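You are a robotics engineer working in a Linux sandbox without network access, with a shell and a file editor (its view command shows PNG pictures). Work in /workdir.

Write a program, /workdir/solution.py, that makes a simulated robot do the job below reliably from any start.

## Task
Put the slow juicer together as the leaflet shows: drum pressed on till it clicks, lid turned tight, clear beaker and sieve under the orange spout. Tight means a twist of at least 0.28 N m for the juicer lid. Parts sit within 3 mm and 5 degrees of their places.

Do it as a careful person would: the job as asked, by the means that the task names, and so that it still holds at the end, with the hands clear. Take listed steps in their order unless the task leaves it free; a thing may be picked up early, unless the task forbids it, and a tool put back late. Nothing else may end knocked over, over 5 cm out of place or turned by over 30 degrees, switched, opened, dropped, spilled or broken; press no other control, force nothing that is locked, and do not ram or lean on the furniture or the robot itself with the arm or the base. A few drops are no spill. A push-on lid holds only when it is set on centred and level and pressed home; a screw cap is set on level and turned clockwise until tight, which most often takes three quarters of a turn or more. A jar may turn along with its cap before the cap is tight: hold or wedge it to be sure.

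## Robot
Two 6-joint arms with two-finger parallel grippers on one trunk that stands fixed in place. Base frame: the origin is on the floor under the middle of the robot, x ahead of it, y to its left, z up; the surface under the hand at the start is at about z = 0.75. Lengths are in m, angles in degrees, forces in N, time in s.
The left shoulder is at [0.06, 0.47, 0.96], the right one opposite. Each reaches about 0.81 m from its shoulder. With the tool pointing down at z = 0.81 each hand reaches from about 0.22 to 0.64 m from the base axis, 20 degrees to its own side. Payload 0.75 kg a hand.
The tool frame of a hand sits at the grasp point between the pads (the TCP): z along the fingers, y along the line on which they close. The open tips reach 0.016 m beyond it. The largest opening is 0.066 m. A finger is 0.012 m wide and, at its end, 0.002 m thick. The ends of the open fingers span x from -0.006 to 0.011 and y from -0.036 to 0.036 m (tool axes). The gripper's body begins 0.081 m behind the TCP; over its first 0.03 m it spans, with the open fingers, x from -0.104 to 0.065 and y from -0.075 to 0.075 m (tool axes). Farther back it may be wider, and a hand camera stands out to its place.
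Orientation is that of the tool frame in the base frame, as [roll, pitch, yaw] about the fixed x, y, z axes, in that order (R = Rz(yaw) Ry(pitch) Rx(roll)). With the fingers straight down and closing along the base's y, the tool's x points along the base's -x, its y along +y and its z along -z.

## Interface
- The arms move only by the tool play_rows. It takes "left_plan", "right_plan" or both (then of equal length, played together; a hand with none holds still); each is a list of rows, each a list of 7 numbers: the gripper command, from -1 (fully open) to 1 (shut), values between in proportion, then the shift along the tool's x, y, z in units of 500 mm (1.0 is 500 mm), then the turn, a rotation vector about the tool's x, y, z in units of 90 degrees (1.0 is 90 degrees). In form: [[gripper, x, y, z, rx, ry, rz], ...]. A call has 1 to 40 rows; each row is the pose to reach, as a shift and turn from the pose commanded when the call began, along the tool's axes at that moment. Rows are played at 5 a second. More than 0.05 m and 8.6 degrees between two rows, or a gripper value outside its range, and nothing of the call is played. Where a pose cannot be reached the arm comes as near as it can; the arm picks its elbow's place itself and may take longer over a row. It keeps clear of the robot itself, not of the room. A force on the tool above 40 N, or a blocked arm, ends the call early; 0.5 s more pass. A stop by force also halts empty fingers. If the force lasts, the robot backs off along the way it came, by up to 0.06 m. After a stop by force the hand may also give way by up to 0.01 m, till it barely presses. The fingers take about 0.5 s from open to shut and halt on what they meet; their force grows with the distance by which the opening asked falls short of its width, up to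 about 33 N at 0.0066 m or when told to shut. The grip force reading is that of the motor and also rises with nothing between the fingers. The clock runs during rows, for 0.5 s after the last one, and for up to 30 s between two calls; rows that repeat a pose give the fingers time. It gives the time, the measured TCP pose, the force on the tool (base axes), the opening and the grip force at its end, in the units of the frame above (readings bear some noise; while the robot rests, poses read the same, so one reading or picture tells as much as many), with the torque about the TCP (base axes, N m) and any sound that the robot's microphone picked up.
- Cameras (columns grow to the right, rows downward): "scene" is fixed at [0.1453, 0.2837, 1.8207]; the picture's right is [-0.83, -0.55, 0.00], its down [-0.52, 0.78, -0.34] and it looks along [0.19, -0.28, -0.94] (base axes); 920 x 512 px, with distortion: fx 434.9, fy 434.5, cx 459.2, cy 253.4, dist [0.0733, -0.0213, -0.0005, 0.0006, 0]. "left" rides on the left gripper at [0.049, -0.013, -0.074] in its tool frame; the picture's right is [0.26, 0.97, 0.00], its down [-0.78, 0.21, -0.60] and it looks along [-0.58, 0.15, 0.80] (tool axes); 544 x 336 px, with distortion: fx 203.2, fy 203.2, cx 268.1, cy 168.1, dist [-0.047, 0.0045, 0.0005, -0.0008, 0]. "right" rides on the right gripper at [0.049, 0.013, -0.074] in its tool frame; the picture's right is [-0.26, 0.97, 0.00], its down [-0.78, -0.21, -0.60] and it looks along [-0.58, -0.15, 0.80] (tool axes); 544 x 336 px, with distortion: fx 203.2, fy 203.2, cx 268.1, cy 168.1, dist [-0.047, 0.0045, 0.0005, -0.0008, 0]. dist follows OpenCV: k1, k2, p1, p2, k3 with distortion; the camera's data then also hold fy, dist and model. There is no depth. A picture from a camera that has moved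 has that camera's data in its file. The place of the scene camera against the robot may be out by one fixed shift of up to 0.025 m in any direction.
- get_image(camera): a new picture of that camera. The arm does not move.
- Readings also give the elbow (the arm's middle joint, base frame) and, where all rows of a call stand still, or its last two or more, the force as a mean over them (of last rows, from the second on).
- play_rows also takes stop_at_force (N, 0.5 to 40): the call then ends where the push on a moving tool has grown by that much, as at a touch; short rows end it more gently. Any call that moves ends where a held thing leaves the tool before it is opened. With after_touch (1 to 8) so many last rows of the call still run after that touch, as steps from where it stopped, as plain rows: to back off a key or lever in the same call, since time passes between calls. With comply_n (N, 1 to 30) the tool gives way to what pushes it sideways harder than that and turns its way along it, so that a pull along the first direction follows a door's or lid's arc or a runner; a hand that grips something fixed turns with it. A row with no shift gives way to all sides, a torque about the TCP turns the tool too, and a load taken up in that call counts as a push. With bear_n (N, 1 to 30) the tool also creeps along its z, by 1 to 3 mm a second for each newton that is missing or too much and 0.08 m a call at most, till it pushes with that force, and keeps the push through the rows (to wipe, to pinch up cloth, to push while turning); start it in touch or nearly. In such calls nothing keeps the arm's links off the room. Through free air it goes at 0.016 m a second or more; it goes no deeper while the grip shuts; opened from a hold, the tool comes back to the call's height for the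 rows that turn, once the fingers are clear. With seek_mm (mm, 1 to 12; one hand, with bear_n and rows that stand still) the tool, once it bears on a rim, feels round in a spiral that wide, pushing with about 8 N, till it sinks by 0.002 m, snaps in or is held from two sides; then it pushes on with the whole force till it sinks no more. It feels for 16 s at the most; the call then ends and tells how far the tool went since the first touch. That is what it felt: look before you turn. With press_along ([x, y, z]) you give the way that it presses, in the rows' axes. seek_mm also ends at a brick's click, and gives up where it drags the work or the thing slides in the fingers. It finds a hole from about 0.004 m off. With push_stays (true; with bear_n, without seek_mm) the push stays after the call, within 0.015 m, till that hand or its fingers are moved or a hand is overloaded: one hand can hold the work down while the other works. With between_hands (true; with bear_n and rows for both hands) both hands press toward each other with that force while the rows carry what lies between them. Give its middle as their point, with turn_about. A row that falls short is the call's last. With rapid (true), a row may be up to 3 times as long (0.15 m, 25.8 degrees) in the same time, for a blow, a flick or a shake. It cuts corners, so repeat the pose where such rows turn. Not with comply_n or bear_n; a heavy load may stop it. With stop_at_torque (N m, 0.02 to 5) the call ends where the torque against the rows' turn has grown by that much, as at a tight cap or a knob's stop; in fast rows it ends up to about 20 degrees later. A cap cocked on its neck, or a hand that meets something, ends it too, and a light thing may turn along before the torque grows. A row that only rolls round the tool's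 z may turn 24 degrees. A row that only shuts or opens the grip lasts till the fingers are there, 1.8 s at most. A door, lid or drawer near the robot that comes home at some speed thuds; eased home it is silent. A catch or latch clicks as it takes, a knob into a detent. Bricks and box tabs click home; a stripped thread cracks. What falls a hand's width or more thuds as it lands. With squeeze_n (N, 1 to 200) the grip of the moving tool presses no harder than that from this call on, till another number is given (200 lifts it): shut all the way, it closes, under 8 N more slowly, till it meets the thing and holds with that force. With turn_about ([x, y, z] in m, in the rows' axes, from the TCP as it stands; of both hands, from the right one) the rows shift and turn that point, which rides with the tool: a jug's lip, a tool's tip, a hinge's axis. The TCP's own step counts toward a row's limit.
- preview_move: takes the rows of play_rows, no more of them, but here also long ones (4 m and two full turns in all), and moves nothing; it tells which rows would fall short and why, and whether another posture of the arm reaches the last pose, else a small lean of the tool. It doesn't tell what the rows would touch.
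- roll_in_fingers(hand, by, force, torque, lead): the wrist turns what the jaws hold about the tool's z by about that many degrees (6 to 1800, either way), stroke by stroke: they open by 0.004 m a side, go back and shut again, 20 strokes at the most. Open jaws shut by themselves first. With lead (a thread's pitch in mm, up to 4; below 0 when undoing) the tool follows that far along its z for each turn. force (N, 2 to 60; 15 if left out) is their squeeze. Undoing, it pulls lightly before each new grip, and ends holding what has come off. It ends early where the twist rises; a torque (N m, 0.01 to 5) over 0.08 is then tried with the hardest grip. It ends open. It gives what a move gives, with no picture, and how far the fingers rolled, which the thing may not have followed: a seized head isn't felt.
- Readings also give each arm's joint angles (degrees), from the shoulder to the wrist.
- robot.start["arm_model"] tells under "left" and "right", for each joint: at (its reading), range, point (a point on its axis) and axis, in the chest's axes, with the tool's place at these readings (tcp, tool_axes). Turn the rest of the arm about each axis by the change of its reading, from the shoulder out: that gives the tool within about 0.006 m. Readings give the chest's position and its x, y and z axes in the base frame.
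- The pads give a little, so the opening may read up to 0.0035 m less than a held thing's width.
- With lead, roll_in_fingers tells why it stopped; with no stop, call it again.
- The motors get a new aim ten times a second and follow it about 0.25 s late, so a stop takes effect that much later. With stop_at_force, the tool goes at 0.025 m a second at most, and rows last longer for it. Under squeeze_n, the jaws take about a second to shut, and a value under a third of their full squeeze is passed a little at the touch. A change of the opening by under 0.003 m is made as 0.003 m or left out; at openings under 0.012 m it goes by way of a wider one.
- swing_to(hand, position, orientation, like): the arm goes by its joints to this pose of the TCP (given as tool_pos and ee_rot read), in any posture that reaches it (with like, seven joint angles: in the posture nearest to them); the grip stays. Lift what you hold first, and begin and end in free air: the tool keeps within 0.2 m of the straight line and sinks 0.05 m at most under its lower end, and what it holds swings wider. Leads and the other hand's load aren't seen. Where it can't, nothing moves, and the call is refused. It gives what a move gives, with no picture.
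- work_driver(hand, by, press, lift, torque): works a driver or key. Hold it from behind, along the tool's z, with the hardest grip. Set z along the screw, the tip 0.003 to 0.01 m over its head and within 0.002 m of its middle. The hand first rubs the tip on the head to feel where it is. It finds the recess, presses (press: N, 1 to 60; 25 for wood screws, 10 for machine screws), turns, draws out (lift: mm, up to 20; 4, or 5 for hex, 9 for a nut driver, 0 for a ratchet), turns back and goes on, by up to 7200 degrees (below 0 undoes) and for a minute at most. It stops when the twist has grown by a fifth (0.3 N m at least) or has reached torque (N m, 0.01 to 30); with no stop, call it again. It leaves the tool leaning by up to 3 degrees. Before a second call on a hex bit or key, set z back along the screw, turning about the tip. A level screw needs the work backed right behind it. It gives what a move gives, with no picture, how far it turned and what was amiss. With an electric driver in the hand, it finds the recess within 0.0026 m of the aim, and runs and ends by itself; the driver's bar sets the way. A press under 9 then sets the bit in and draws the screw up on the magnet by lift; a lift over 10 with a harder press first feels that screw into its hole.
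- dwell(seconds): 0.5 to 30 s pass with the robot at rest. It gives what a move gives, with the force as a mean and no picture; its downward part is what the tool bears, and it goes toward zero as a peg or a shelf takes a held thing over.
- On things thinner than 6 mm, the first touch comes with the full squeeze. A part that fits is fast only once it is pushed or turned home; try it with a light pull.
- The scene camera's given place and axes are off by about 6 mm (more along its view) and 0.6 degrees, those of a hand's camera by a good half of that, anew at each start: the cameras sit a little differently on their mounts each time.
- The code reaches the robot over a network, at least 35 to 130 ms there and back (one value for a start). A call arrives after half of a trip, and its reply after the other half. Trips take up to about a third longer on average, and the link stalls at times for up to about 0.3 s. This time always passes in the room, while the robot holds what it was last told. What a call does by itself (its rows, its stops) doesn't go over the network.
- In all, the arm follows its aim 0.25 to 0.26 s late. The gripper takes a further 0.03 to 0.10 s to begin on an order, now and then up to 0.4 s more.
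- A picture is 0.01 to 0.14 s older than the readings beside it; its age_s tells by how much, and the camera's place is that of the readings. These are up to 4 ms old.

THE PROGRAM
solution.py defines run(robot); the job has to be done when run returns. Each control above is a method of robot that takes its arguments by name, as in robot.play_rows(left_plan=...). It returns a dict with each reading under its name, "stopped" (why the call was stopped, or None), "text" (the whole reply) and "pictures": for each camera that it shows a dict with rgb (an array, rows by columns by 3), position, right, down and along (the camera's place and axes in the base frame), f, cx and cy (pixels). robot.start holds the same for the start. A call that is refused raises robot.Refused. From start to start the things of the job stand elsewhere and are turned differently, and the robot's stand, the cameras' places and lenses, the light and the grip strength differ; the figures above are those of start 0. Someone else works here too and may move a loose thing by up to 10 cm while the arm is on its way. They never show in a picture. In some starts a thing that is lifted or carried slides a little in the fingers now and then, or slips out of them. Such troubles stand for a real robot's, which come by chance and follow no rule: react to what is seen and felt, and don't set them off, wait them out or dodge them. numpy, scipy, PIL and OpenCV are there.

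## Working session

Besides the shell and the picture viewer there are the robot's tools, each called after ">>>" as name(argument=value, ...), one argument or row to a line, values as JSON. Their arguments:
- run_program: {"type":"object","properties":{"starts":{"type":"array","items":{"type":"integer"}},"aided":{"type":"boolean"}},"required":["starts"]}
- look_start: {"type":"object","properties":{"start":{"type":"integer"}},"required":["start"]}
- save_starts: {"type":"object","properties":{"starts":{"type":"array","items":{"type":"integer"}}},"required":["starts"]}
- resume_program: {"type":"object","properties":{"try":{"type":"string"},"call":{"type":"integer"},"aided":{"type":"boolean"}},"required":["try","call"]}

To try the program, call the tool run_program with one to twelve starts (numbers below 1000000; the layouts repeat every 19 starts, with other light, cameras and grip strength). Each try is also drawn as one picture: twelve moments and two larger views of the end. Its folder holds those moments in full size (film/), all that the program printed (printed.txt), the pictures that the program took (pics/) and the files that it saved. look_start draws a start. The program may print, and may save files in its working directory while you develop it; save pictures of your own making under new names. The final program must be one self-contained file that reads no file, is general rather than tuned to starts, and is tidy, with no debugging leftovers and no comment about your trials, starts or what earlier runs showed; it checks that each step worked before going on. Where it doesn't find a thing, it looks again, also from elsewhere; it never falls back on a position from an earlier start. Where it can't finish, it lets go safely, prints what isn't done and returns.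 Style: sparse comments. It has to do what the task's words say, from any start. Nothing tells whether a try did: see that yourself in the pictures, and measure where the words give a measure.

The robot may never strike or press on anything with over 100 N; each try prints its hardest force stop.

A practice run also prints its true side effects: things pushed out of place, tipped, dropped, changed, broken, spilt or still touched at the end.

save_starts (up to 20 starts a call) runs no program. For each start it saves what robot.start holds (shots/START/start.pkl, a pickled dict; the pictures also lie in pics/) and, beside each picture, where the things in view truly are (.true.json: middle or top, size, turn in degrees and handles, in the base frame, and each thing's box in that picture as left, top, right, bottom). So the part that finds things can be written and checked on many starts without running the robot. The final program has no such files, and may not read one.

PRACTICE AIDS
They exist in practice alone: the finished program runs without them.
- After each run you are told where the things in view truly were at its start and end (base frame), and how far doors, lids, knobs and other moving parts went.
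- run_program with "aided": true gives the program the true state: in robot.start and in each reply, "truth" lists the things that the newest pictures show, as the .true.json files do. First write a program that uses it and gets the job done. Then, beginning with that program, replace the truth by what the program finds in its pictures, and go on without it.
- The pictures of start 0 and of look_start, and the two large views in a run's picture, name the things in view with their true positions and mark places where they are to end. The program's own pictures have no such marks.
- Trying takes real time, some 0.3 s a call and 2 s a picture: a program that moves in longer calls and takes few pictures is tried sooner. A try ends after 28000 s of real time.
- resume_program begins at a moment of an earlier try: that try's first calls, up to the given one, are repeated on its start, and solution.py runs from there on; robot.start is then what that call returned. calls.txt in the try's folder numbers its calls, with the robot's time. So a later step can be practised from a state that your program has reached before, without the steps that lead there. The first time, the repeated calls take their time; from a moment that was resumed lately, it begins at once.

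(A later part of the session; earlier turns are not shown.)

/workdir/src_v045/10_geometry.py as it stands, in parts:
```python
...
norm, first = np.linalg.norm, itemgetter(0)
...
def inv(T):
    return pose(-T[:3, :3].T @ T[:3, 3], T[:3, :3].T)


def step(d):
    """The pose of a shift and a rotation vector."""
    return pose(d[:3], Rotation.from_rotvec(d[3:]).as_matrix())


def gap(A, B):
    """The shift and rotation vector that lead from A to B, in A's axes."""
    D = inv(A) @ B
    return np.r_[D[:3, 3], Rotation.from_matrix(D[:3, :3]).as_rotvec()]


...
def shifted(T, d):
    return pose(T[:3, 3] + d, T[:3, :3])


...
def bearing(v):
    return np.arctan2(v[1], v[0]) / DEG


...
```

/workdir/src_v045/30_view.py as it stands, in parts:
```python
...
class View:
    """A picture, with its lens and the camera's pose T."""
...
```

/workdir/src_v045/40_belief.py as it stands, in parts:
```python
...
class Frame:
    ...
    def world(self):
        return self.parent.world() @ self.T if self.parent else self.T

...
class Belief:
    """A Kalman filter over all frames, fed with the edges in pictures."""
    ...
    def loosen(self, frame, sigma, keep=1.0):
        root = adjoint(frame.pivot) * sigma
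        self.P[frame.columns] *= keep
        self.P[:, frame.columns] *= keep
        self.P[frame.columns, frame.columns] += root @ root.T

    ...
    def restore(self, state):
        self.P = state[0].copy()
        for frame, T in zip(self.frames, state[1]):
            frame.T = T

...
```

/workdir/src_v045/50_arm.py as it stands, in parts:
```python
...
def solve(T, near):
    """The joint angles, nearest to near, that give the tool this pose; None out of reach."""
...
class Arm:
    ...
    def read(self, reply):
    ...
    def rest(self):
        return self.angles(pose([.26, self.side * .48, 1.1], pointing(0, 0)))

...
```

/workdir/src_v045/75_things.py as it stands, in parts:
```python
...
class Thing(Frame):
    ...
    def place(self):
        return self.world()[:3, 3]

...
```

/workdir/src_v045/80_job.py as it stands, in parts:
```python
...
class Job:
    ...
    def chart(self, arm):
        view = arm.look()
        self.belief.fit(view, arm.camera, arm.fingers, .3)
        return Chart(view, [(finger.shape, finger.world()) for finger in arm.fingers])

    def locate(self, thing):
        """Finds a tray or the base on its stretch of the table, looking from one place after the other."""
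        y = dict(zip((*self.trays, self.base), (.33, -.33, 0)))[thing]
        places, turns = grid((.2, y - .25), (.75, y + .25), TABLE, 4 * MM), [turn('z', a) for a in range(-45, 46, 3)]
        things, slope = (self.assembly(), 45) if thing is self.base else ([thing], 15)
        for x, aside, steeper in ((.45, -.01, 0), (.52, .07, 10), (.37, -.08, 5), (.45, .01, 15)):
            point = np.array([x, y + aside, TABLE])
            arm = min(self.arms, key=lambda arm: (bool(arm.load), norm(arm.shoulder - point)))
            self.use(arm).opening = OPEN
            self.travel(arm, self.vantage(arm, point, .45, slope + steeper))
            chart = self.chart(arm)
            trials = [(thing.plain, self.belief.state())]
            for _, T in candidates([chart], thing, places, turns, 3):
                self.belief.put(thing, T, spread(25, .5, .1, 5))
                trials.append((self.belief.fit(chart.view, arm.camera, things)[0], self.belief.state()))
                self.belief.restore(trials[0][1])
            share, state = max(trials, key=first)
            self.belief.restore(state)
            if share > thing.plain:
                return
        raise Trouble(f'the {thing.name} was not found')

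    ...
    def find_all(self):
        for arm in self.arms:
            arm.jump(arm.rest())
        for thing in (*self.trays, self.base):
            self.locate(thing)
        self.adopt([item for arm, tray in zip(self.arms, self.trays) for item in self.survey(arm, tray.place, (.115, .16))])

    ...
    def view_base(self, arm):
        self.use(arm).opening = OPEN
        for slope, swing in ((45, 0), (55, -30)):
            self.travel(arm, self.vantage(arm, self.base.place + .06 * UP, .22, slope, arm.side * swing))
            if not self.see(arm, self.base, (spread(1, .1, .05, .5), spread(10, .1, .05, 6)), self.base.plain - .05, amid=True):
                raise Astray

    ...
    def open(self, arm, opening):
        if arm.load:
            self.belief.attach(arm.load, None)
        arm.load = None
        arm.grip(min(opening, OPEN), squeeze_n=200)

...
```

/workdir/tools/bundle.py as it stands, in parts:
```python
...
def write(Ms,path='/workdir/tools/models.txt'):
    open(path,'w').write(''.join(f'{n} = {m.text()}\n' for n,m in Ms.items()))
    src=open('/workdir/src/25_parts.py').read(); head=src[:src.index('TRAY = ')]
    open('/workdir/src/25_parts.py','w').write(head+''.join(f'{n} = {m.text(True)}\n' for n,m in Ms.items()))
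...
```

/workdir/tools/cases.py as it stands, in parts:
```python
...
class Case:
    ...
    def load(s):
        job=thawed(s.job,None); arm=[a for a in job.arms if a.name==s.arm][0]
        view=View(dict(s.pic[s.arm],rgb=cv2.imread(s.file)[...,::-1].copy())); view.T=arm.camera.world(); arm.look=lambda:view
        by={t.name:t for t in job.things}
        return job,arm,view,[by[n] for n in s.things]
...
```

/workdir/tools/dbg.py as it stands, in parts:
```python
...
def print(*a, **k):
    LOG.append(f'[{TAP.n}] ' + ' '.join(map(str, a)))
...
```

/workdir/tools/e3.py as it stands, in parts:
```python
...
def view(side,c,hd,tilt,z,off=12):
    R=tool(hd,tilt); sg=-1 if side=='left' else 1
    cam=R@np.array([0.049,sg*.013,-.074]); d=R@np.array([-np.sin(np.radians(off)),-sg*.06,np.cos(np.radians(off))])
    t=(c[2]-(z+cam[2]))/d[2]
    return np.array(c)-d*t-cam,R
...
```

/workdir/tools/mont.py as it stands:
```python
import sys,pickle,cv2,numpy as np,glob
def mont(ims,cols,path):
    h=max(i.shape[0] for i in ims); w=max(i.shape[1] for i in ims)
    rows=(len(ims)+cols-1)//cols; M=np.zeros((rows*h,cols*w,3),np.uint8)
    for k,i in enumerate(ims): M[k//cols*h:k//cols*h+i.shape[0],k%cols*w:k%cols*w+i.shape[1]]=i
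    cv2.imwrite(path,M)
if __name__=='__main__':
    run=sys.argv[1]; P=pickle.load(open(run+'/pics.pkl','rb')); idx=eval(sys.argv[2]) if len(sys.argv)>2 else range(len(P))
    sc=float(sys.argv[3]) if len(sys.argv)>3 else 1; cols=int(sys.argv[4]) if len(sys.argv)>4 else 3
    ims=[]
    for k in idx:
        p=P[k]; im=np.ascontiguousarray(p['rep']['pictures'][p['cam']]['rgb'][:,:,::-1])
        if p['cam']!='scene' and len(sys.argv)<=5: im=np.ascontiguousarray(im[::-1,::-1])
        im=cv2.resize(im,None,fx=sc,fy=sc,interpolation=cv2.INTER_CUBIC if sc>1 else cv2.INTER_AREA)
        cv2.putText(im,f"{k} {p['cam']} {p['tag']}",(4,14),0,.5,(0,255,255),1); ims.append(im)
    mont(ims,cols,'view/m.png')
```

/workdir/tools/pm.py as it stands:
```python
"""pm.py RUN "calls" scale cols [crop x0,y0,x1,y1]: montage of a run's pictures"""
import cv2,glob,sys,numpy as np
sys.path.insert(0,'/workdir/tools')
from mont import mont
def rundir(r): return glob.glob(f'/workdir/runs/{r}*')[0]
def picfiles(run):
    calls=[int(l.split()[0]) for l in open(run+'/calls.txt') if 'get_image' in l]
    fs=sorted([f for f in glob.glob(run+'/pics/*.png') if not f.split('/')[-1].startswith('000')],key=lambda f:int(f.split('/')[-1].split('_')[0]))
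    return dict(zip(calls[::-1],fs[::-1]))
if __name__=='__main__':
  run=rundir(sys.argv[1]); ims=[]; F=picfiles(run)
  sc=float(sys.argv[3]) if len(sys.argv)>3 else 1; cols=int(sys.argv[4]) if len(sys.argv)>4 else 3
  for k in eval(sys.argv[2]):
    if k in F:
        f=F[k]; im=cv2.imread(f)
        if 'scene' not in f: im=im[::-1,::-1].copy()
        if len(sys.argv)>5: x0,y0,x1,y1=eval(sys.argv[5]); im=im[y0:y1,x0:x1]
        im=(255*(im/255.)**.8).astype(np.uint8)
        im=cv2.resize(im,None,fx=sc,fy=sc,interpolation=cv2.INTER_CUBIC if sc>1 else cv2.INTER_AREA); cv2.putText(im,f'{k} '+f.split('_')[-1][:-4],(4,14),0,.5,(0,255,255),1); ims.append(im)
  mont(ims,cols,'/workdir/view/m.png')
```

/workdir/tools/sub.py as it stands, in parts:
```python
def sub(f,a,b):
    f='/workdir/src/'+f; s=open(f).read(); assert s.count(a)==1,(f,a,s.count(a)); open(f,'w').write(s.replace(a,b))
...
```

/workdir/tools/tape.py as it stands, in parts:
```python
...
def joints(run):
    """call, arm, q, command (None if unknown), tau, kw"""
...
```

>>> run_program(
  starts=[89,84,81,82],
  aided=true,
)

```text
start 89: the program ran to its end; ended at 867 s after 482 calls; force stops 0; side effects: none; picture: runs/046_start89/film.png
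truly, at the start (base frame, m): slow juicer base middle [0.55, 0.055, 0.813], turned -90.0 degrees; green wiper cage middle [0.499, 0.258, 0.781], turned -90.0 degrees; clear juice beaker middle [0.387, 0.464, 0.786], turned -90.0 degrees; froth sieve middle [0.387, 0.37, 0.769], turned -90.0 degrees; orange seal middle [0.387, 0.288, 0.759], turned -90.0 degrees; cone strainer middle [0.494, -0.273, 0.786], turned -87.0 degrees; black pulp beaker middle [0.498, -0.367, 0.786], turned -87.0 degrees; brown auger middle [0.371, -0.163, 0.788], turned -87.0 degrees; cream feed cone middle [0.381, -0.254, 0.771], turned -87.0 degrees; black pusher middle [0.385, -0.348, 0.79], turned -87.0 degrees; juicing drum middle [0.499, 0.415, 0.779], turned -90.0 degrees; juicer lid middle [0.483, -0.164, 0.796], turned -87.0 degrees; right juicer tray middle [0.437, -0.26, 0.756], turned -87.0 degrees; bar spoon middle [0.575, -0.31, 0.754], turned 88.0 degrees; left juicer tray middle [0.445, 0.36, 0.756], turned -90.0 degrees; blue ice cream ball middle [0.663, -0.22, 0.779], turned -10.0 degrees
truly, at the end (base frame, m): slow juicer base middle [0.414, 0.052, 0.813], turned -85.0 degrees; green wiper cage middle [0.414, 0.053, 0.883], turned -110.0 degrees; clear juice beaker middle [0.405, 0.146, 0.794], turned -110.0 degrees; froth sieve middle [0.405, 0.146, 0.819], turned -89.0 degrees; orange seal middle [0.414, 0.053, 0.86], turned -127.0 degrees; cone strainer middle [0.414, 0.053, 0.888], turned -75.0 degrees; black pulp beaker middle [0.423, -0.04, 0.794], turned -47.0 degrees; brown auger middle [0.414, 0.052, 0.9], turned -48.0 degrees; cream feed cone middle [0.414, 0.053, 0.979], turned -44.0 degrees; black pusher middle [0.414, 0.053, 0.975], turned -28.0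 degrees; juicing drum middle [0.414, 0.053, 0.875], turned -84.0 degrees; juicer lid middle [0.414, 0.052, 0.932], turned -138.0 degrees; left juicer tray middle [0.445, 0.36, 0.756], turned -90.0 degrees
truly, parts that move: window handle turns from 0 (shut) to 90 (open) degrees: 0 at the start, 0 to 0 on the way, 0 at the end
[199] Seal: it is not where it was.
[407] The lid is tight: 1.29 N m after 96 degrees.
[480] The juicer is put together.

start 84: the program ran to its end; ended at 819 s after 462 calls; force stops 0; side effects: none; picture: runs/046_start84/film.png
truly, at the start (base frame, m): slow juicer base middle [0.45, 0.005, 0.813], turned -90.0 degrees; green wiper cage middle [0.393, 0.227, 0.781], turned -88.0 degrees; clear juice beaker middle [0.274, 0.429, 0.786], turned -88.0 degrees; froth sieve middle [0.277, 0.335, 0.769], turned -88.0 degrees; orange seal middle [0.28, 0.253, 0.759], turned -88.0 degrees; cone strainer middle [0.401, -0.316, 0.786], turned -90.0 degrees; black pulp beaker middle [0.401, -0.41, 0.786], turned -90.0 degrees; brown auger middle [0.283, -0.2, 0.788], turned -90.0 degrees; cream feed cone middle [0.289, -0.292, 0.771], turned -90.0 degrees; black pusher middle [0.289, -0.386, 0.79], turned -90.0 degrees; juicing drum middle [0.388, 0.383, 0.779], turned -88.0 degrees; juicer lid middle [0.395, -0.206, 0.796], turned -90.0 degrees; juicer leaflet middle [0.655, 0.005, 0.883], turned -90.0 degrees; left juicer tray middle [0.336, 0.327, 0.756], turned -88.0 degrees; right juicer tray middle [0.345, -0.3, 0.756], turned -90.0 degrees; bar spoon middle [0.475, -0.36, 0.754], turned 88.0 degrees
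truly, at the end (base frame, m): slow juicer base middle [0.348, 0.017, 0.813], turned -98.0 degrees; green wiper cage middle [0.348, 0.015, 0.883], turned -121.0 degrees; clear juice beaker middle [0.362, 0.11, 0.794], turned -98.0 degrees; froth sieve middle [0.362, 0.109, 0.819], turned -76.0 degrees; orange seal middle [0.348, 0.016, 0.86], turned -103.0 degrees; cone strainer middle [0.348, 0.016, 0.888], turned -49.0 degrees; black pulp beaker middle [0.334, -0.076, 0.794], turned -80.0 degrees; brown auger middle [0.348, 0.017, 0.9], turned -56.0 degrees; cream feed cone middle [0.347, 0.017, 0.979], turned -41.0 degrees; black pusher middle [0.347, 0.017, 0.975], turned -97.0 degrees; juicing drum middle [0.348, 0.018, 0.875], turned -98.0 degrees; juicer lid middle [0.348, 0.017, 0.932], turned -130.0 degrees; left juicer tray middle [0.336, 0.327, 0.756], turned -88.0 degrees; right juicer tray middle [0.345, -0.3, 0.756], turned -90.0 degrees; tall glass middle [0.54, 0.5, 0.825], turned -90.0 degrees; pint glass middle [0.52, 0.611, 0.825], turned -90.0 degrees
truly, parts that move: window handle turns from 0 (shut) to 90 (open) degrees: 0 at the start, 0 to 0 on the way, 0 at the end
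[395] The lid is tight: 0.81 N m after 96 degrees.
[461] The juicer is put together.

start 81: the program ran to its end; ended at 817 s after 466 calls; force stops 0; side effects: none; picture: runs/046_start81/film.png
truly, at the start (base frame, m): slow juicer base middle [0.55, 0.005, 0.813], turned -90.0 degrees; green wiper cage middle [0.499, 0.208, 0.781], turned -90.0 degrees; clear juice beaker middle [0.387, 0.414, 0.786], turned -90.0 degrees; froth sieve middle [0.387, 0.32, 0.769], turned -90.0 degrees; orange seal middle [0.387, 0.238, 0.759], turned -90.0 degrees; cone strainer middle [0.496, -0.321, 0.786], turned -90.0 degrees; black pulp beaker middle [0.496, -0.415, 0.786], turned -90.0 degrees; brown auger middle [0.378, -0.205, 0.788], turned -90.0 degrees; cream feed cone middle [0.384, -0.297, 0.771], turned -90.0 degrees; black pusher middle [0.384, -0.391, 0.79], turned -90.0 degrees; juicing drum middle [0.499, 0.365, 0.779], turned -90.0 degrees; juicer lid middle [0.49, -0.211, 0.796], turned -90.0 degrees; left juicer tray middle [0.445, 0.31, 0.756], turned -90.0 degrees; right juicer tray middle [0.44, -0.305, 0.756], turned -90.0 degrees; juicer leaflet middle [0.755, 0.005, 0.883], turned -90.0 degrees
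truly, at the end (base frame, m): slow juicer base middle [0.423, 0.005, 0.813], turned -85.0 degrees; green wiper cage middle [0.424, 0.004, 0.883], turned -110.0 degrees; clear juice beaker middle [0.415, 0.099, 0.794], turned -110.0 degrees; froth sieve middle [0.415, 0.099, 0.819], turned -91.0 degrees; orange seal middle [0.423, 0.004, 0.86], turned -129.0 degrees; cone strainer middle [0.424, 0.004, 0.888], turned -39.0 degrees; black pulp beaker middle [0.432, -0.089, 0.794], turned -41.0 degrees; brown auger middle [0.424, 0.005, 0.9], turned -90.0 degrees; cream feed cone middle [0.423, 0.004, 0.979], turned -38.0 degrees; black pusher middle [0.423, 0.005, 0.975], turned -80.0 degrees; juicing drum middle [0.423, 0.006, 0.875], turned -85.0 degrees; juicer lid middle [0.423, 0.005, 0.932], turned 180.0 degrees; left juicer tray middle [0.445, 0.31, 0.756], turned -90.0 degrees; right juicer tray middle [0.44, -0.305, 0.756], turned -90.0 degrees; paper straw middle [0.595, 0.63, 0.858], turned 145.0 degrees
truly, parts that move: window handle turns from 0 (shut) to 90 (open) degrees: 0 at the start, 0 to 0 on the way, 0 at the end
[188] Seal: it is not where it was.
[401] The lid is tight: 0.73 N m after 96 degrees.
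[464] The juicer is put together.

start 82: the program ran to its end; ended at 832 s after 460 calls; force stops 0; side effects: none; picture: runs/046_start82/film.png
truly, at the start (base frame, m): slow juicer base middle [0.6, -0.045, 0.813], turned -90.0 degrees; green wiper cage middle [0.531, 0.167, 0.781], turned -92.0 degrees; clear juice beaker middle [0.427, 0.378, 0.786], turned -92.0 degrees; froth sieve middle [0.424, 0.284, 0.769], turned -92.0 degrees; orange seal middle [0.42, 0.202, 0.759], turned -92.0 degrees; cone strainer middle [0.54, -0.367, 0.786], turned -87.0 degrees; black pulp beaker middle [0.545, -0.461, 0.786], turned -87.0 degrees; brown auger middle [0.417, -0.257, 0.788], turned -87.0 degrees; cream feed cone middle [0.427, -0.349, 0.771], turned -87.0 degrees; black pusher middle [0.432, -0.443, 0.79], turned -87.0 degrees; juicing drum middle [0.537, 0.324, 0.779], turned -92.0 degrees; juicer lid middle [0.529, -0.258, 0.796], turned -87.0 degrees; right juicer tray middle [0.484, -0.354, 0.756], turned -87.0 degrees; left juicer tray middle [0.481, 0.271, 0.756], turned -92.0 degrees; bar spoon middle [0.625, -0.41, 0.754], turned 88.0 degrees; blue ice cream ball middle [0.713, -0.32, 0.779], turned -10.0 degrees
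truly, at the end (base frame, m): slow juicer base middle [0.466, -0.048, 0.813], turned -91.0 degrees; green wiper cage middle [0.466, -0.048, 0.883], turned -132.0 degrees; clear juice beaker middle [0.468, 0.045, 0.794], turned -125.0 degrees; froth sieve middle [0.468, 0.044, 0.819], turned -142.0 degrees; orange seal middle [0.466, -0.048, 0.86], turned -5.0 degrees; cone strainer middle [0.465, -0.049, 0.888], turned -57.0 degrees; black pulp beaker middle [0.464, -0.142, 0.794], turned -24.0 degrees; brown auger middle [0.466, -0.049, 0.9], turned -67.0 degrees; cream feed cone middle [0.467, -0.049, 0.979], turned -29.0 degrees; black pusher middle [0.467, -0.048, 0.975], turned -18.0 degrees; juicing drum middle [0.466, -0.047, 0.875], turned -91.0 degrees; juicer lid middle [0.466, -0.048, 0.932], turned 179.0 degrees; right juicer tray middle [0.484, -0.354, 0.756], turned -87.0 degrees
truly, parts that move: window handle turns from 0 (shut) to 90 (open) degrees: 0 at the start, 0 to 0 on the way, 0 at the end
[384] The lid is tight: 1.24 N m after 108 degrees.
[418] Pusher: it is not where it was.
[458] The juicer is put together.
```

```bash
cd /workdir; python3 tools/pm.py 045_start89 "[4,7,9,26]" 0.6 4; cp view/m.png view/a.png;  python3 tools/pm.py 046_start89 "[4,7,9,26]" 0.6 4; cp view/m.png view/b.png; python3 tools/pm.py 045_start84 "[4,7,9,26]" 0.6 4; cp view/m.png view/c.png;  python3 tools/pm.py 046_start84 "[4,7,9,26]" 0.6 4; cp view/m.png view/d.png; python3 -c "
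import cv2,numpy as np
cv2.imwrite('/workdir/view/m.png',np.vstack([cv2.imread(f'/workdir/view/{k}.png') for k in 'abcd']))"; head -60 runs/046_start89/log.txt | grep -v move | cut -c1-220; diff <(cat runs/045_start89/pics/005_left.json) <(cat runs/046_start89/pics/005_left.json)
```

```text
[4]    fit left t 0.70 d3.7
[4]    fit left t 0.70 d25.8
[4]    fit left t 0.70 d58.2
[4]   LOCATED left tray [454.6, 367.7, 750.0] -1.9 ([0.445, 0.36, 0.756], [0.75, 0.762], -90.0, 0)
[7]    fit right  0.55 d8.1
[7]    fit right  0.55 d30.9
[7]    fit right  0.55 d77.9
[7]   LOCATED right tray [419.9, -262.2, 750.0] 5.5 ([0.437, -0.26, 0.756], [0.75, 0.762], -87.0, 0)
[9]    fit base 0.84 d2.9
[9]    fit base 0.84 d24.0
[9]    fit base 0.51 d15.9
[9]   LOCATED base [536.6, 58.9, 750.0] 1.2 ([0.55, 0.055, 0.813], [0.75, 0.876], -90.0, 0)
[12]    fit left t 0.65 d5.2
[14]    fit left t 0.65 d3.8
[16]    fit left t 0.71 d2.0
[19]    fit right  0.47 d6.2
[21]    fit right  0.53 d2.0
[23]    fit right  0.31 d1.4
[23]   survey: missing [] clear 0.47 0.28 0.27; black 0.59 0.28 0.24; sieve 0.65 0.28 0.24; drum 0.49 0.20 0.14; seal 0.59 0.14; cage 0.63 0.12 0.12; strai 0.54 0.26 0.20; auger 0.44 0.10 0.10; lid 0.54 0.27 0.19; feed  
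[23] == [23] found  cpu 16
[26]    fit base 0.86 d25.8
[26]    fit base 0.85 d25.8
[28]    fit base 0.80 d1.8
[28]    fit base 0.80 d1.8
[28]   base at [0.55  0.059 0.75 ] 0.1 ([0.55, 0.055, 0.813], [0.75, 0.876], -90.0, 0)
[30]    fit base 0.78 d2.0
[30]    fit base 0.78 d2.0
[35]      play l pull [505.3, 62.8, 869.7] F [-1.2, 1.0, -5.1] T [-0.29, 0.1, -0.21] w 5.0
[36]    fit base 0.75 d1.4
[37]      play l pull [505.1, 62.9, 869.5] F [4.6, -3.8, -6.4] T [-0.29, 0.05, -0.18] w 5.0
[38]    fit base 0.74 d0.1
[39]      play l pull [504.8, 63.2, 869.5] F [3.3, -4.2, -8.3] T [-0.28, -0.01, -0.22] w 5.0
[40]    fit base 0.74 d0.2
[41]      play l pull [492.2, 68.9, 870.2] F [18.5, -13.0, -8.7] T [-0.04, 0.13, -0.2] w 4.7
[42]    fit base 0.75 d0.6
[43]      play l pull [470.5, 72.6, 871.2] F [19.4, -9.2, -8.0] T [-0.09, -0.17, -0.07] w 4.7
[44]    fit base 0.75 d2.1
[45]      play l pull [446.6, 72.9, 872.4] F [18.4, -4.9, -9.8] T [0.04, -0.13, -0.15] w 4.7
[46]    fit base 0.75 d3.7
[47]      play l pull [424.4, 69.9, 874.1] F [16.9, -2.6, -8.7] T [0.14, -0.13, 0.0] w 4.3
[48]    fit base 0.74 d4.3
1c1
< {"position": [0.3386, 0.3342, 1.1886], "right": [0.1075, 0.9941, 0.0119], "down": [0.8278, -0.0961, 0.5528], "along": [0.5507, -0.0496, -0.8332], "f": 203.2, "cx": 268.1, "cy": 168.1, "fy": 203.2, "dist": [-0.047, 0.0045, 0.0005, -0.0008, 0], "model": "radial", "age_s": 0.029}
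\ No newline at end of file
---
> {"position": [0.3397, 0.3335, 1.1893], "right": [0.1054, 0.9944, 0.0079], "down": [0.827, -0.092, 0.5546], "along": [0.5523, -0.0519, -0.832], "f": 203.2, "cx": 268.1, "cy": 168.1, "fy": 203.2, "dist": [-0.047, 0.0045, 0.0005, -0.0008, 0], "model": "radial", "age_s": 0.042}
\ No newline at end of file
```

View /workdir/view/m.png

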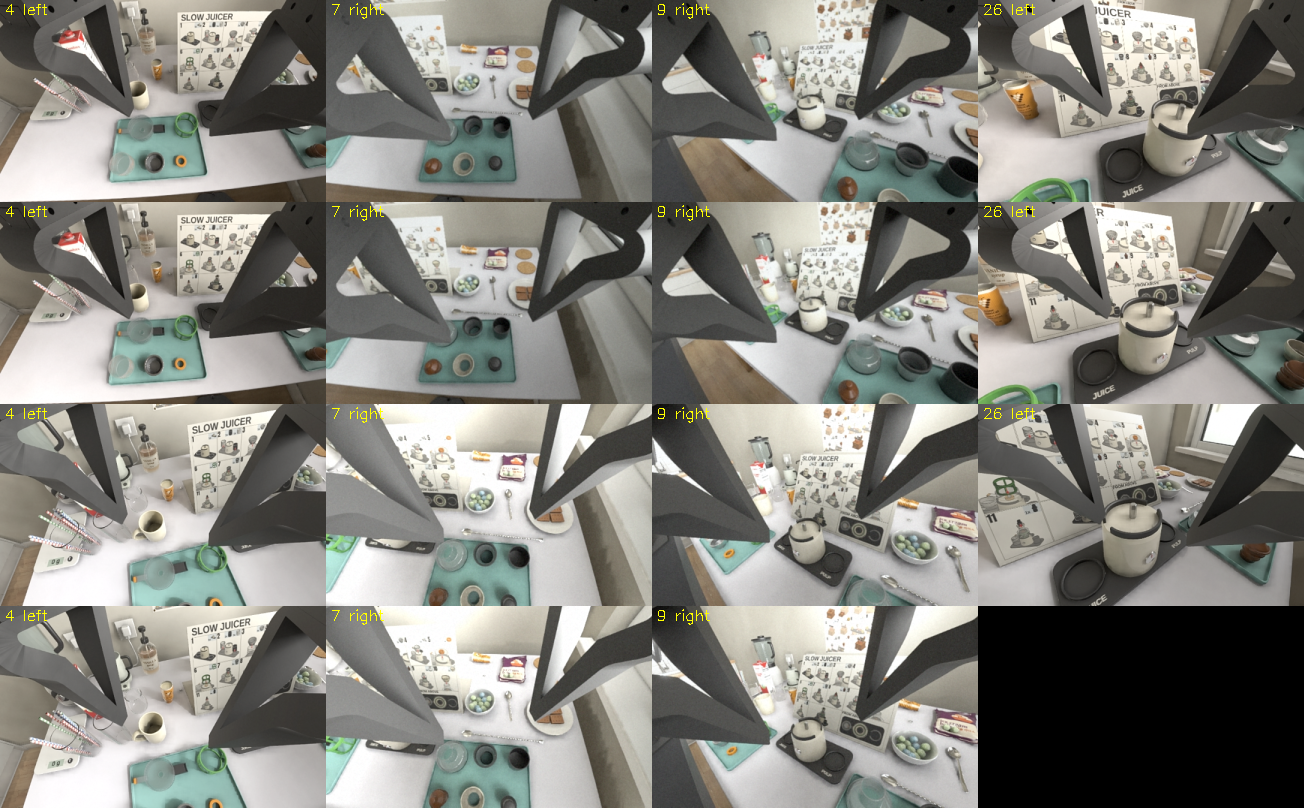

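```bash
cd /workdir; cat src/30_view.py; cat > tools/rp.py <<'E'
"""replay a production run's pictures (no tape): Job without motion"""
from cases import *
import json,types
def picture(f):
    return dict(json.load(open(f[:-4]+'.json')),rgb=cv2.imread(f)[...,::-1].copy())
def rig(run,like):
    d=glob.glob(f'/workdir/runs/{run}*')[0]; start=dict(pickle.load(open(glob.glob(f'/workdir/runs/{like}*')[0]+'/tape.pkl','rb'))[0])
    start['pictures']={n:picture(f'{d}/pics/000_{n}.png') for n in ('left','right')}
    robot=types.SimpleNamespace(start=start,Refused=KeyError); job=Job(robot); F=sorted(picfiles(d).items()); job.F=F
    job.travel=lambda *a:None; job.park=lambda *a:None
    for arm in job.arms:
        mount=arm.camera.T.copy()
        def look(arm=arm,mount=mount):
            n,f=job.F.pop(0); assert arm.name in f,(n,f,arm.name)
            v=View(picture(f)); T=v.told@inv(mount); q=solve(shifted(T,-arm.shoulder),arm.rest()*[1,1,1,.3,1,.3])
            keep=np.exp(-norm(q-arm.joints.q)/40); arm.joints.q,arm.hand.T=q,step(keep*gap(np.eye(4),arm.hand.T)); job.belief.loosen(arm.hand,arm.SLACK*np.sqrt(1-keep**2),keep)
            v.T=arm.camera.world(); v.n=n; job.view=v; return v
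        arm.look=look; arm.jump=lambda q:None
    return job
def verbose():
    _fit=Belief.fit
    def fit(self,view,camera,things,least=0.0):
        B=inv(camera.world())@things[0].world(); r=_fit(self,view,camera,things,least)
        if hasattr(things[0],'name'): print(' ',view.n,things[0].name,np.round(r,2),'d%.1f'%(1000*norm((inv(camera.world())@things[0].world()-B)[:3,3])),(things[0].place*1000).round(),round(bearing(things[0].world()[:3,0]),1))
        return r
    Belief.fit=fit
if __name__=='__main__':
    verbose(); job=rig(sys.argv[1],sys.argv[2]); job.find_all()
    for a in job.arms: print(a.name,a.joints.T,np.sqrt(np.diag(job.belief.P)[a.joints.columns]))
    print(job.base.place)
    arm=job.arms['right' in job.F[0][1]]
    try: job.view_base(arm)
    except Trouble as e: print(e)
E
cd tools; python3 rp.py 045_start89 046_start89; python3 rp.py 046_start89 046_start89
```

```text
# ---------------------------------------------------------------- pictures

class View:
    """A picture, with its lens and the camera's pose T."""
    CHANNELS = np.array([[.33, .7, -.35], [.45, -.7, -.35], [.22, 0, .7]], np.float32)

    def __init__(self, picture):
        self.rgb = np.asarray(picture['rgb'])
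        self.image = cv2.GaussianBlur(self.rgb.astype(np.float32), (0, 0), .6) @ self.CHANNELS
        self.focus = np.array([picture['f'], picture.get('fy', picture['f'])])
        self.centre = np.array([picture['cx'], picture['cy']])
        self.distortion = picture.get('dist', np.zeros(5))
        self.size = np.array(self.rgb.shape[1::-1])
        axes = np.c_[picture['right'], picture['down'], picture['along']]
        self.T = self.told = pose(picture['position'], Rotation.from_matrix(axes).as_matrix())

    def project(self, X):
        x = apply(inv(self.T), X)
        flat = x[..., :2] / np.maximum(x[..., 2:], MM)
        r = np.minimum((flat ** 2).sum(-1, keepdims=True), 4)
        k1, k2, p1, p2 = self.distortion[:4]
        return self.centre + self.focus * (flat * (1 + k1 * r + k2 * r * r + 2 * flat @ [[p2], [p1]]) + r * [p2, p1])

    def rays(self, uv):
        flat = ((uv - self.centre) / self.focus)[:, None]
        flat = cv2.undistortPoints(flat, np.eye(3), np.array(self.distortion, float))[:, 0]
        return np.c_[flat, np.ones(len(flat))] @ self.T[:3, :3].T

    def inside(self, uv, margin=3):
        return ((uv > margin) & (uv < self.size - 1 - margin)).all(-1)

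    def trace(self, shape, T, bodies, spacing=3):
        """The edge points of a shape that no body hides: index, place, pixel, normal, kind and group."""
        eye = self.T[:3, 3]
        points, tangents, kinds, groups = shape.edges(apply(inv(T), eye))
        X = apply(T, points)
        uv = self.project(X)
        i = np.flatnonzero((kinds >= 0) & self.inside(uv) & ((X - eye) @ self.T[:3, 2] > .02))
        i = i[np.unique(np.c_[groups[i], uv[i] // spacing], axis=0, return_index=True)[1]]
        for body, place in bodies:
            back = inv(place)
            i = i[~body.hides(apply(back, eye), apply(back, X[i]))]
        normals = (self.project(X[i] + .1 * MM * tangents[i] @ T[:3, :3].T) - uv[i])[:, ::-1] * [1, -1]
        return i, X[i], uv[i], normals / norm(normals, axis=1, keepdims=True), kinds[i], groups[i]

    def lever(self, X, normals):
        """Pixels along the normals for each unit of a twist about the origin."""
        uv = self.project(X)
        rate = np.stack([((self.project(X + 1e-5 * e) - uv) * normals).sum(1) for e in np.eye(3)], 1) / 1e-5
        return np.c_[rate, np.cross(X, rate)]

    def marks(self, uv, normals, kinds, reach):
        """Offsets and strengths of the likeliest edges along each normal."""
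        offsets = np.arange(-reach - 2, reach + 2.1, .5)
        spots = uv[:, None] + offsets[:, None] * normals[:, None]
        aside = normals[:, None, ::-1] * [1.2, -1.2]
        strip = sum(cv2.remap(self.image, (spots + k * aside).astype(np.float32), None, cv2.INTER_LINEAR,
                              borderMode=cv2.BORDER_REPLICATE) for k in (-1, 0, 1)) / 3
        flanks = (strip[:, :-6] + strip[:, 6:]) / 2
        rise, dip = strip[:, 4:-2] - strip[:, 2:-4], flanks - strip[:, 3:-3]
        tint = strip[..., 1] / (strip[..., 0] + 20)
        teal = abs(tint[:, 4:-2] - tint[:, 2:-4]) * (flanks[..., 0] + 20)
        signal = np.choose(kinds[:, None], [norm(rise, axis=2), dip[..., 0], dip @ [.15, -1, .6], teal])
        a, b, c = signal[:, :-2], signal[:, 1:-1], signal[:, 2:]
        places = offsets[4:-4] + np.clip(.25 * (a - c) / np.minimum(a - 2 * b + c, -1e-6), -.5, .5)
        power = (b / (25 + flanks[:, 1:-1, 0]) ** .7) ** 2
        strengths = np.where((b > a) & (b >= c) & (b > 0), power / (power + .13 ** 2), 0)
        best = np.argsort(-strengths, axis=1)[:, :int(np.clip(reach * .8, 3, 10))]
        return np.take_along_axis(places, best, 1), np.take_along_axis(strengths, best, 1)
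  4 left tray [0.7] d3.6 [454. 362. 750.] -2.5
  4 left tray [0.69] d25.9 [455. 367. 750.] -1.8
  4 left tray [0.69] d30.2 [453. 355. 750.] -3.2
  7 right tray [0.56] d8.2 [ 435. -260.  750.] 3.7
  7 right tray [0.56] d30.3 [ 429. -261.  750.] 4.3
  7 right tray [0.56] d77.6 [ 418. -260.  750.] 6.4
  9 base [0.86] d2.5 [535.  63. 750.] 1.7
  9 base [0.62] d19.0 [768. -97. 750.] -18.7
  9 base [0.86] d23.8 [545.  55. 750.] 0.2
  12 left tray [0.66] d4.2 [451. 354. 750.] -1.0
  14 left tray [0.66] d3.6 [445. 358. 750.] -0.9
  16 left tray [0.72] d2.6 [443. 355. 750.] -0.4
  19 right tray [0.46] d6.1 [ 431. -240.  750.] 6.0
  21 right tray [0.53] d2.2 [ 429. -240.  750.] 6.4
  23 right tray [0.32] d3.7 [ 428. -241.  750.] 6.0
left [-0.42 -0.64  0.5  -0.77 -0.1  -2.69] [1.28 0.7  0.64 0.23 0.33 0.72]
right [ 2.08 -0.32 -0.09  1.54 -0.61  1.  ] [0.89 0.62 0.55 0.2  0.28 0.52]
[0.53 0.08 0.75]
  26 base [0.85] d38.0 [550.  60. 750.] 0.7
  26 base [0.85] d38.0 [548.  55. 750.] 0.2
  4 left tray [0.7] d3.5 [454. 361. 750.] -2.5
  4 left tray [0.7] d64.4 [446. 361. 750.] -2.3
  4 left tray [0.7] d42.0 [452. 351. 750.] -3.5
  7 right tray [0.55] d8.0 [ 435. -260.  750.] 4.6
  7 right tray [0.56] d30.3 [ 430. -264.  750.] 3.5
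  7 right tray [0.56] d81.6 [ 417. -261.  750.] 6.6
  9 base [0.85] d1.7 [534.  61. 750.] 1.6
  9 base [0.52] d31.6 [704. 105. 750.] 35.0
  9 base [0.85] d27.8 [548.  49. 750.] -0.5
  12 left tray [0.65] d4.6 [450. 353. 750.] -0.9
  14 left tray [0.64] d3.8 [444. 358. 750.] -0.8
  16 left tray [0.71] d2.4 [442. 356. 750.] -0.1
  19 right tray [0.47] d8.9 [ 436. -246.  750.] 4.7
  21 right tray [0.53] d2.4 [ 433. -246.  750.] 5.6
  23 right tray [0.31] d2.7 [ 433. -246.  750.] 5.3
left [-0.35 -0.72  0.58 -0.8  -0.13 -2.86] [1.27 0.7  0.63 0.23 0.32 0.68]
right [ 1.41 -0.36 -0.36  1.42 -0.49  1.1 ] [0.87 0.62 0.55 0.2  0.28 0.52]
[0.53 0.07 0.75]
  26 base [0.85] d27.0 [549.  60. 750.] 0.8
  26 base [0.86] d27.0 [547.  55. 750.] 0.3
  28 base [0.8] d2.0 [551.  59. 750.] 0.2
  28 base [0.8] d2.0 [550.  58. 750.] 0.1Traceback (most recent call last):
  File "/workdir/tools/rp.py", line 32, in <module>
    try: job.view_base(arm)
         ~~~~~~~~~~~~~^^^^^
  File "<string>", line 1121, in view_base
  File "<string>", line 1019, in see
  File "/workdir/tools/rp.py", line 14, in look
    n,f=job.F.pop(0); assert arm.name in f,(n,f,arm.name)
                             ^^^^^^^^^^^^^
AssertionError: (29, '/workdir/runs/045_start89/pics/038_right.png', 'left')
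```

>>> save_starts(
  starts=[80,81,82,83,84,85,86,87,88,89,90,91],
)

```text
shots/80: start.pkl, pics/000_scene.true.json, pics/000_right.true.json, pics/000_left.true.json
shots/81: start.pkl, pics/000_scene.true.json, pics/000_right.true.json, pics/000_left.true.json
shots/82: start.pkl, pics/000_scene.true.json, pics/000_right.true.json, pics/000_left.true.json
shots/83: start.pkl, pics/000_scene.true.json, pics/000_right.true.json, pics/000_left.true.json
shots/84: start.pkl, pics/000_scene.true.json, pics/000_right.true.json, pics/000_left.true.json
shots/85: start.pkl, pics/000_scene.true.json, pics/000_right.true.json, pics/000_left.true.json
shots/86: start.pkl, pics/000_scene.true.json, pics/000_right.true.json, pics/000_left.true.json
shots/87: start.pkl, pics/000_scene.true.json, pics/000_right.true.json, pics/000_left.true.json
shots/88: start.pkl, pics/000_scene.true.json, pics/000_right.true.json, pics/000_left.true.json
shots/89: start.pkl, pics/000_scene.true.json, pics/000_right.true.json, pics/000_left.true.json
shots/90: start.pkl, pics/000_scene.true.json, pics/000_right.true.json, pics/000_left.true.json
shots/91: start.pkl, pics/000_scene.true.json, pics/000_right.true.json, pics/000_left.true.json
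```

```bash
cd /workdir/tools; python3 - <<'E'
s=open('rp.py').read()
s=s.replace("""def rig(run,like):
    d=glob.glob(f'/workdir/runs/{run}*')[0]; start=dict(pickle.load(open(glob.glob(f'/workdir/runs/{like}*')[0]+'/tape.pkl','rb'))[0])""","""def rig(run,like=None):
    d=glob.glob(f'/workdir/runs/{run}*')[0]
    start=dict(pickle.load(open(d+'/tape.pkl','rb'))[0] if os.path.exists(d+'/tape.pkl') else pickle.load(open(f'/workdir/shots/{d.split("start")[-1]}/start.pkl','rb')))""")
open('rp.py','w').write(s)
open('rp2.py','w').write('''from rp import *
import re
for d in sorted(glob.glob('/workdir/runs/'+sys.argv[1]+'*')):
    out=[]
    for seed in range(2):
        job=rig(os.path.basename(d)); job.belief.random=np.random.default_rng(seed); job.survey0=job.survey
        job.missing=lambda:[]
        try: job.find_all()
        except Exception as e: out.append(repr(e)[:50]); continue
        out.append(' '.join('%s'%(t.place[:2]*1000).round().astype(int) for t in (*job.trays,job.base))+' j1 %s'%np.round([a.joints.T[0] for a in job.arms],1))
    print(os.path.basename(d),' | '.join(out),flush=True)
''')
E
time python3 rp2.py 045
```

```text
045_start80 [386 338] [ 385 -293] [485  15] j1 [-0.6  0.5] | [386 338] [ 385 -293] [485  15] j1 [-0.6  0.4]
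045_start81 [449 307] [ 446 -304] [553   9] j1 [-1.7  0.7] | [446 304] [ 446 -304] [553   9] j1 [-2.2  0.7]
045_start82 [480 269] [ 484 -335] [587 -20] j1 [-0.2  1.8] | [480 269] [ 489 -352] [605 -40] j1 [-0.3 -0. ]
045_start83 [428 234] [ 433 -395] [535 -83] j1 [0.8 2. ] | [428 234] [ 434 -395] [535 -83] j1 [0.8 2. ]
045_start84 [328 330] [ 337 -301] [442   4] j1 [-1.5 -0.8] | [333 339] [ 335 -298] [439   4] j1 [ 0.1 -0.9]
045_start85 [498 257] [ 471 -350] [594 -35] j1 [0.2 0.6] | [502 267] [ 473 -358] [602 -46] j1 [ 1.3 -0.5]
045_start86 [473 252] [ 494 -369] [623 -62] j1 [-1.8 -1.1] | [473 252] [ 494 -369] [622 -62] j1 [-1.8 -1.1]
045_start87 [484 374] [ 477 -246] [593  68] j1 [1.6 0.4] | [483 370] [ 477 -243] [592  72] j1 [1.1 0.6]
045_start88 [389 376] [ 376 -244] [486  69] j1 [0.2 1.3] | [388 377] [ 376 -244] [486  69] j1 [0.3 1.3]
045_start89 [443 355] [ 428 -241] [525  80] j1 [-0.4  2.1] | [438 340] [ 431 -244] [528  74] j1 [-2.3  1.6]
045_start90 [384 396] [ 386 -262] [508  50] j1 [ 0.2 -1.7] | [384 396] [ 385 -261] [506  51] j1 [ 0.2 -1.6]
045_start91 [446 309] [ 434 -312] [545   8] j1 [-0.1 -0.3] | [444 298] [ 434 -312] [545   8] j1 [-1.3 -0.3]
real	3m22.031s
user	4m14.115s
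sys	0m1.040s
```

```bash
cd /workdir/tools; cat sub.py; PYTHONPATH=. python3 - <<'E'
from sub import *
sub('80_job',"""                trials.append((self.belief.fit(chart.view, arm.camera, things)[0], self.belief.state()))
                self.belief.restore(trials[0][1])
            share, state = max(trials, key=first)
            self.belief.restore(state)
            if share > thing.plain:
""","""                share = self.belief.fit(chart.view, arm.camera, things)[0]
                trials.append((share - 2 * norm(thing.place - T[:3, 3]), self.belief.state()))
                self.belief.restore(trials[0][1])
            merit, state = max(trials, key=first)
            self.belief.restore(state)
            if merit > thing.plain:
""")
E
time python3 rp2.py 045
```

```text
def sub(f,a,b):
    f='/workdir/src/'+f; s=open(f).read(); assert s.count(a)==1,(f,a,s.count(a)); open(f,'w').write(s.replace(a,b))
def between(f,a,b,new):
    f='/workdir/src/'+f; s=open(f).read(); assert s.count(a)==1,(f,a,s.count(a)); i=s.index(a); j=s.index(b,i+1) if b else len(s); open(f,'w').write(s[:i]+new+s[j:])
045_start80 [386 338] [ 385 -293] [485  15] j1 [-0.6  0.5] | [386 338] [ 385 -293] [485  15] j1 [-0.6  0.4]
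045_start81 [449 307] [ 446 -304] [553   9] j1 [-1.7  0.7] | [446 304] [ 446 -304] [553   9] j1 [-2.2  0.7]
045_start82 [480 269] [ 484 -335] [587 -20] j1 [-0.2  1.8] | [480 269] [ 489 -352] [605 -40] j1 [-0.3 -0. ]
045_start83 [428 234] [ 433 -395] [535 -83] j1 [0.8 2. ] | [428 234] [ 434 -395] [535 -83] j1 [0.8 2. ]
045_start84 [328 330] [ 337 -301] [442   4] j1 [-1.5 -0.8] | [333 339] [ 335 -298] [439   4] j1 [ 0.1 -0.9]
045_start85 [498 257] [ 471 -350] [594 -35] j1 [0.2 0.6] | [502 267] [ 473 -358] [602 -46] j1 [ 1.3 -0.5]
045_start86 [473 252] [ 494 -369] [623 -62] j1 [-1.8 -1.1] | [473 252] [ 494 -369] [622 -62] j1 [-1.8 -1.1]
045_start87 [484 374] [ 477 -246] [593  68] j1 [1.6 0.4] | [483 370] [ 477 -243] [592  72] j1 [1.1 0.6]
045_start88 [389 376] [ 376 -244] [486  69] j1 [0.2 1.3] | [388 377] [ 376 -244] [486  69] j1 [0.3 1.3]
045_start89 [443 355] [ 428 -241] [525  80] j1 [-0.4  2.1] | [438 340] [ 431 -244] [528  74] j1 [-2.3  1.6]
045_start90 [384 396] [ 386 -262] [508  50] j1 [ 0.2 -1.7] | [384 396] [ 385 -261] [506  51] j1 [ 0.2 -1.6]
045_start91 [446 309] [ 434 -312] [545   8] j1 [-0.1 -0.3] | [444 298] [ 434 -312] [545   8] j1 [-1.3 -0.3]Traceback (most recent call last):
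  File "<stdin>", line 2, in <module>
  File "/workdir/tools/sub.py", line 2, in sub
    f='/workdir/src/'+f; s=open(f).read(); assert s.count(a)==1,(f,a,s.count(a)); open(f,'w').write(s.replace(a,b))
                           ~~~~^^^
FileNotFoundError: [Errno 2] No such file or directory: '/workdir/src/80_job'

real	3m17.944s
user	4m9.209s
sys	0m0.964s
```

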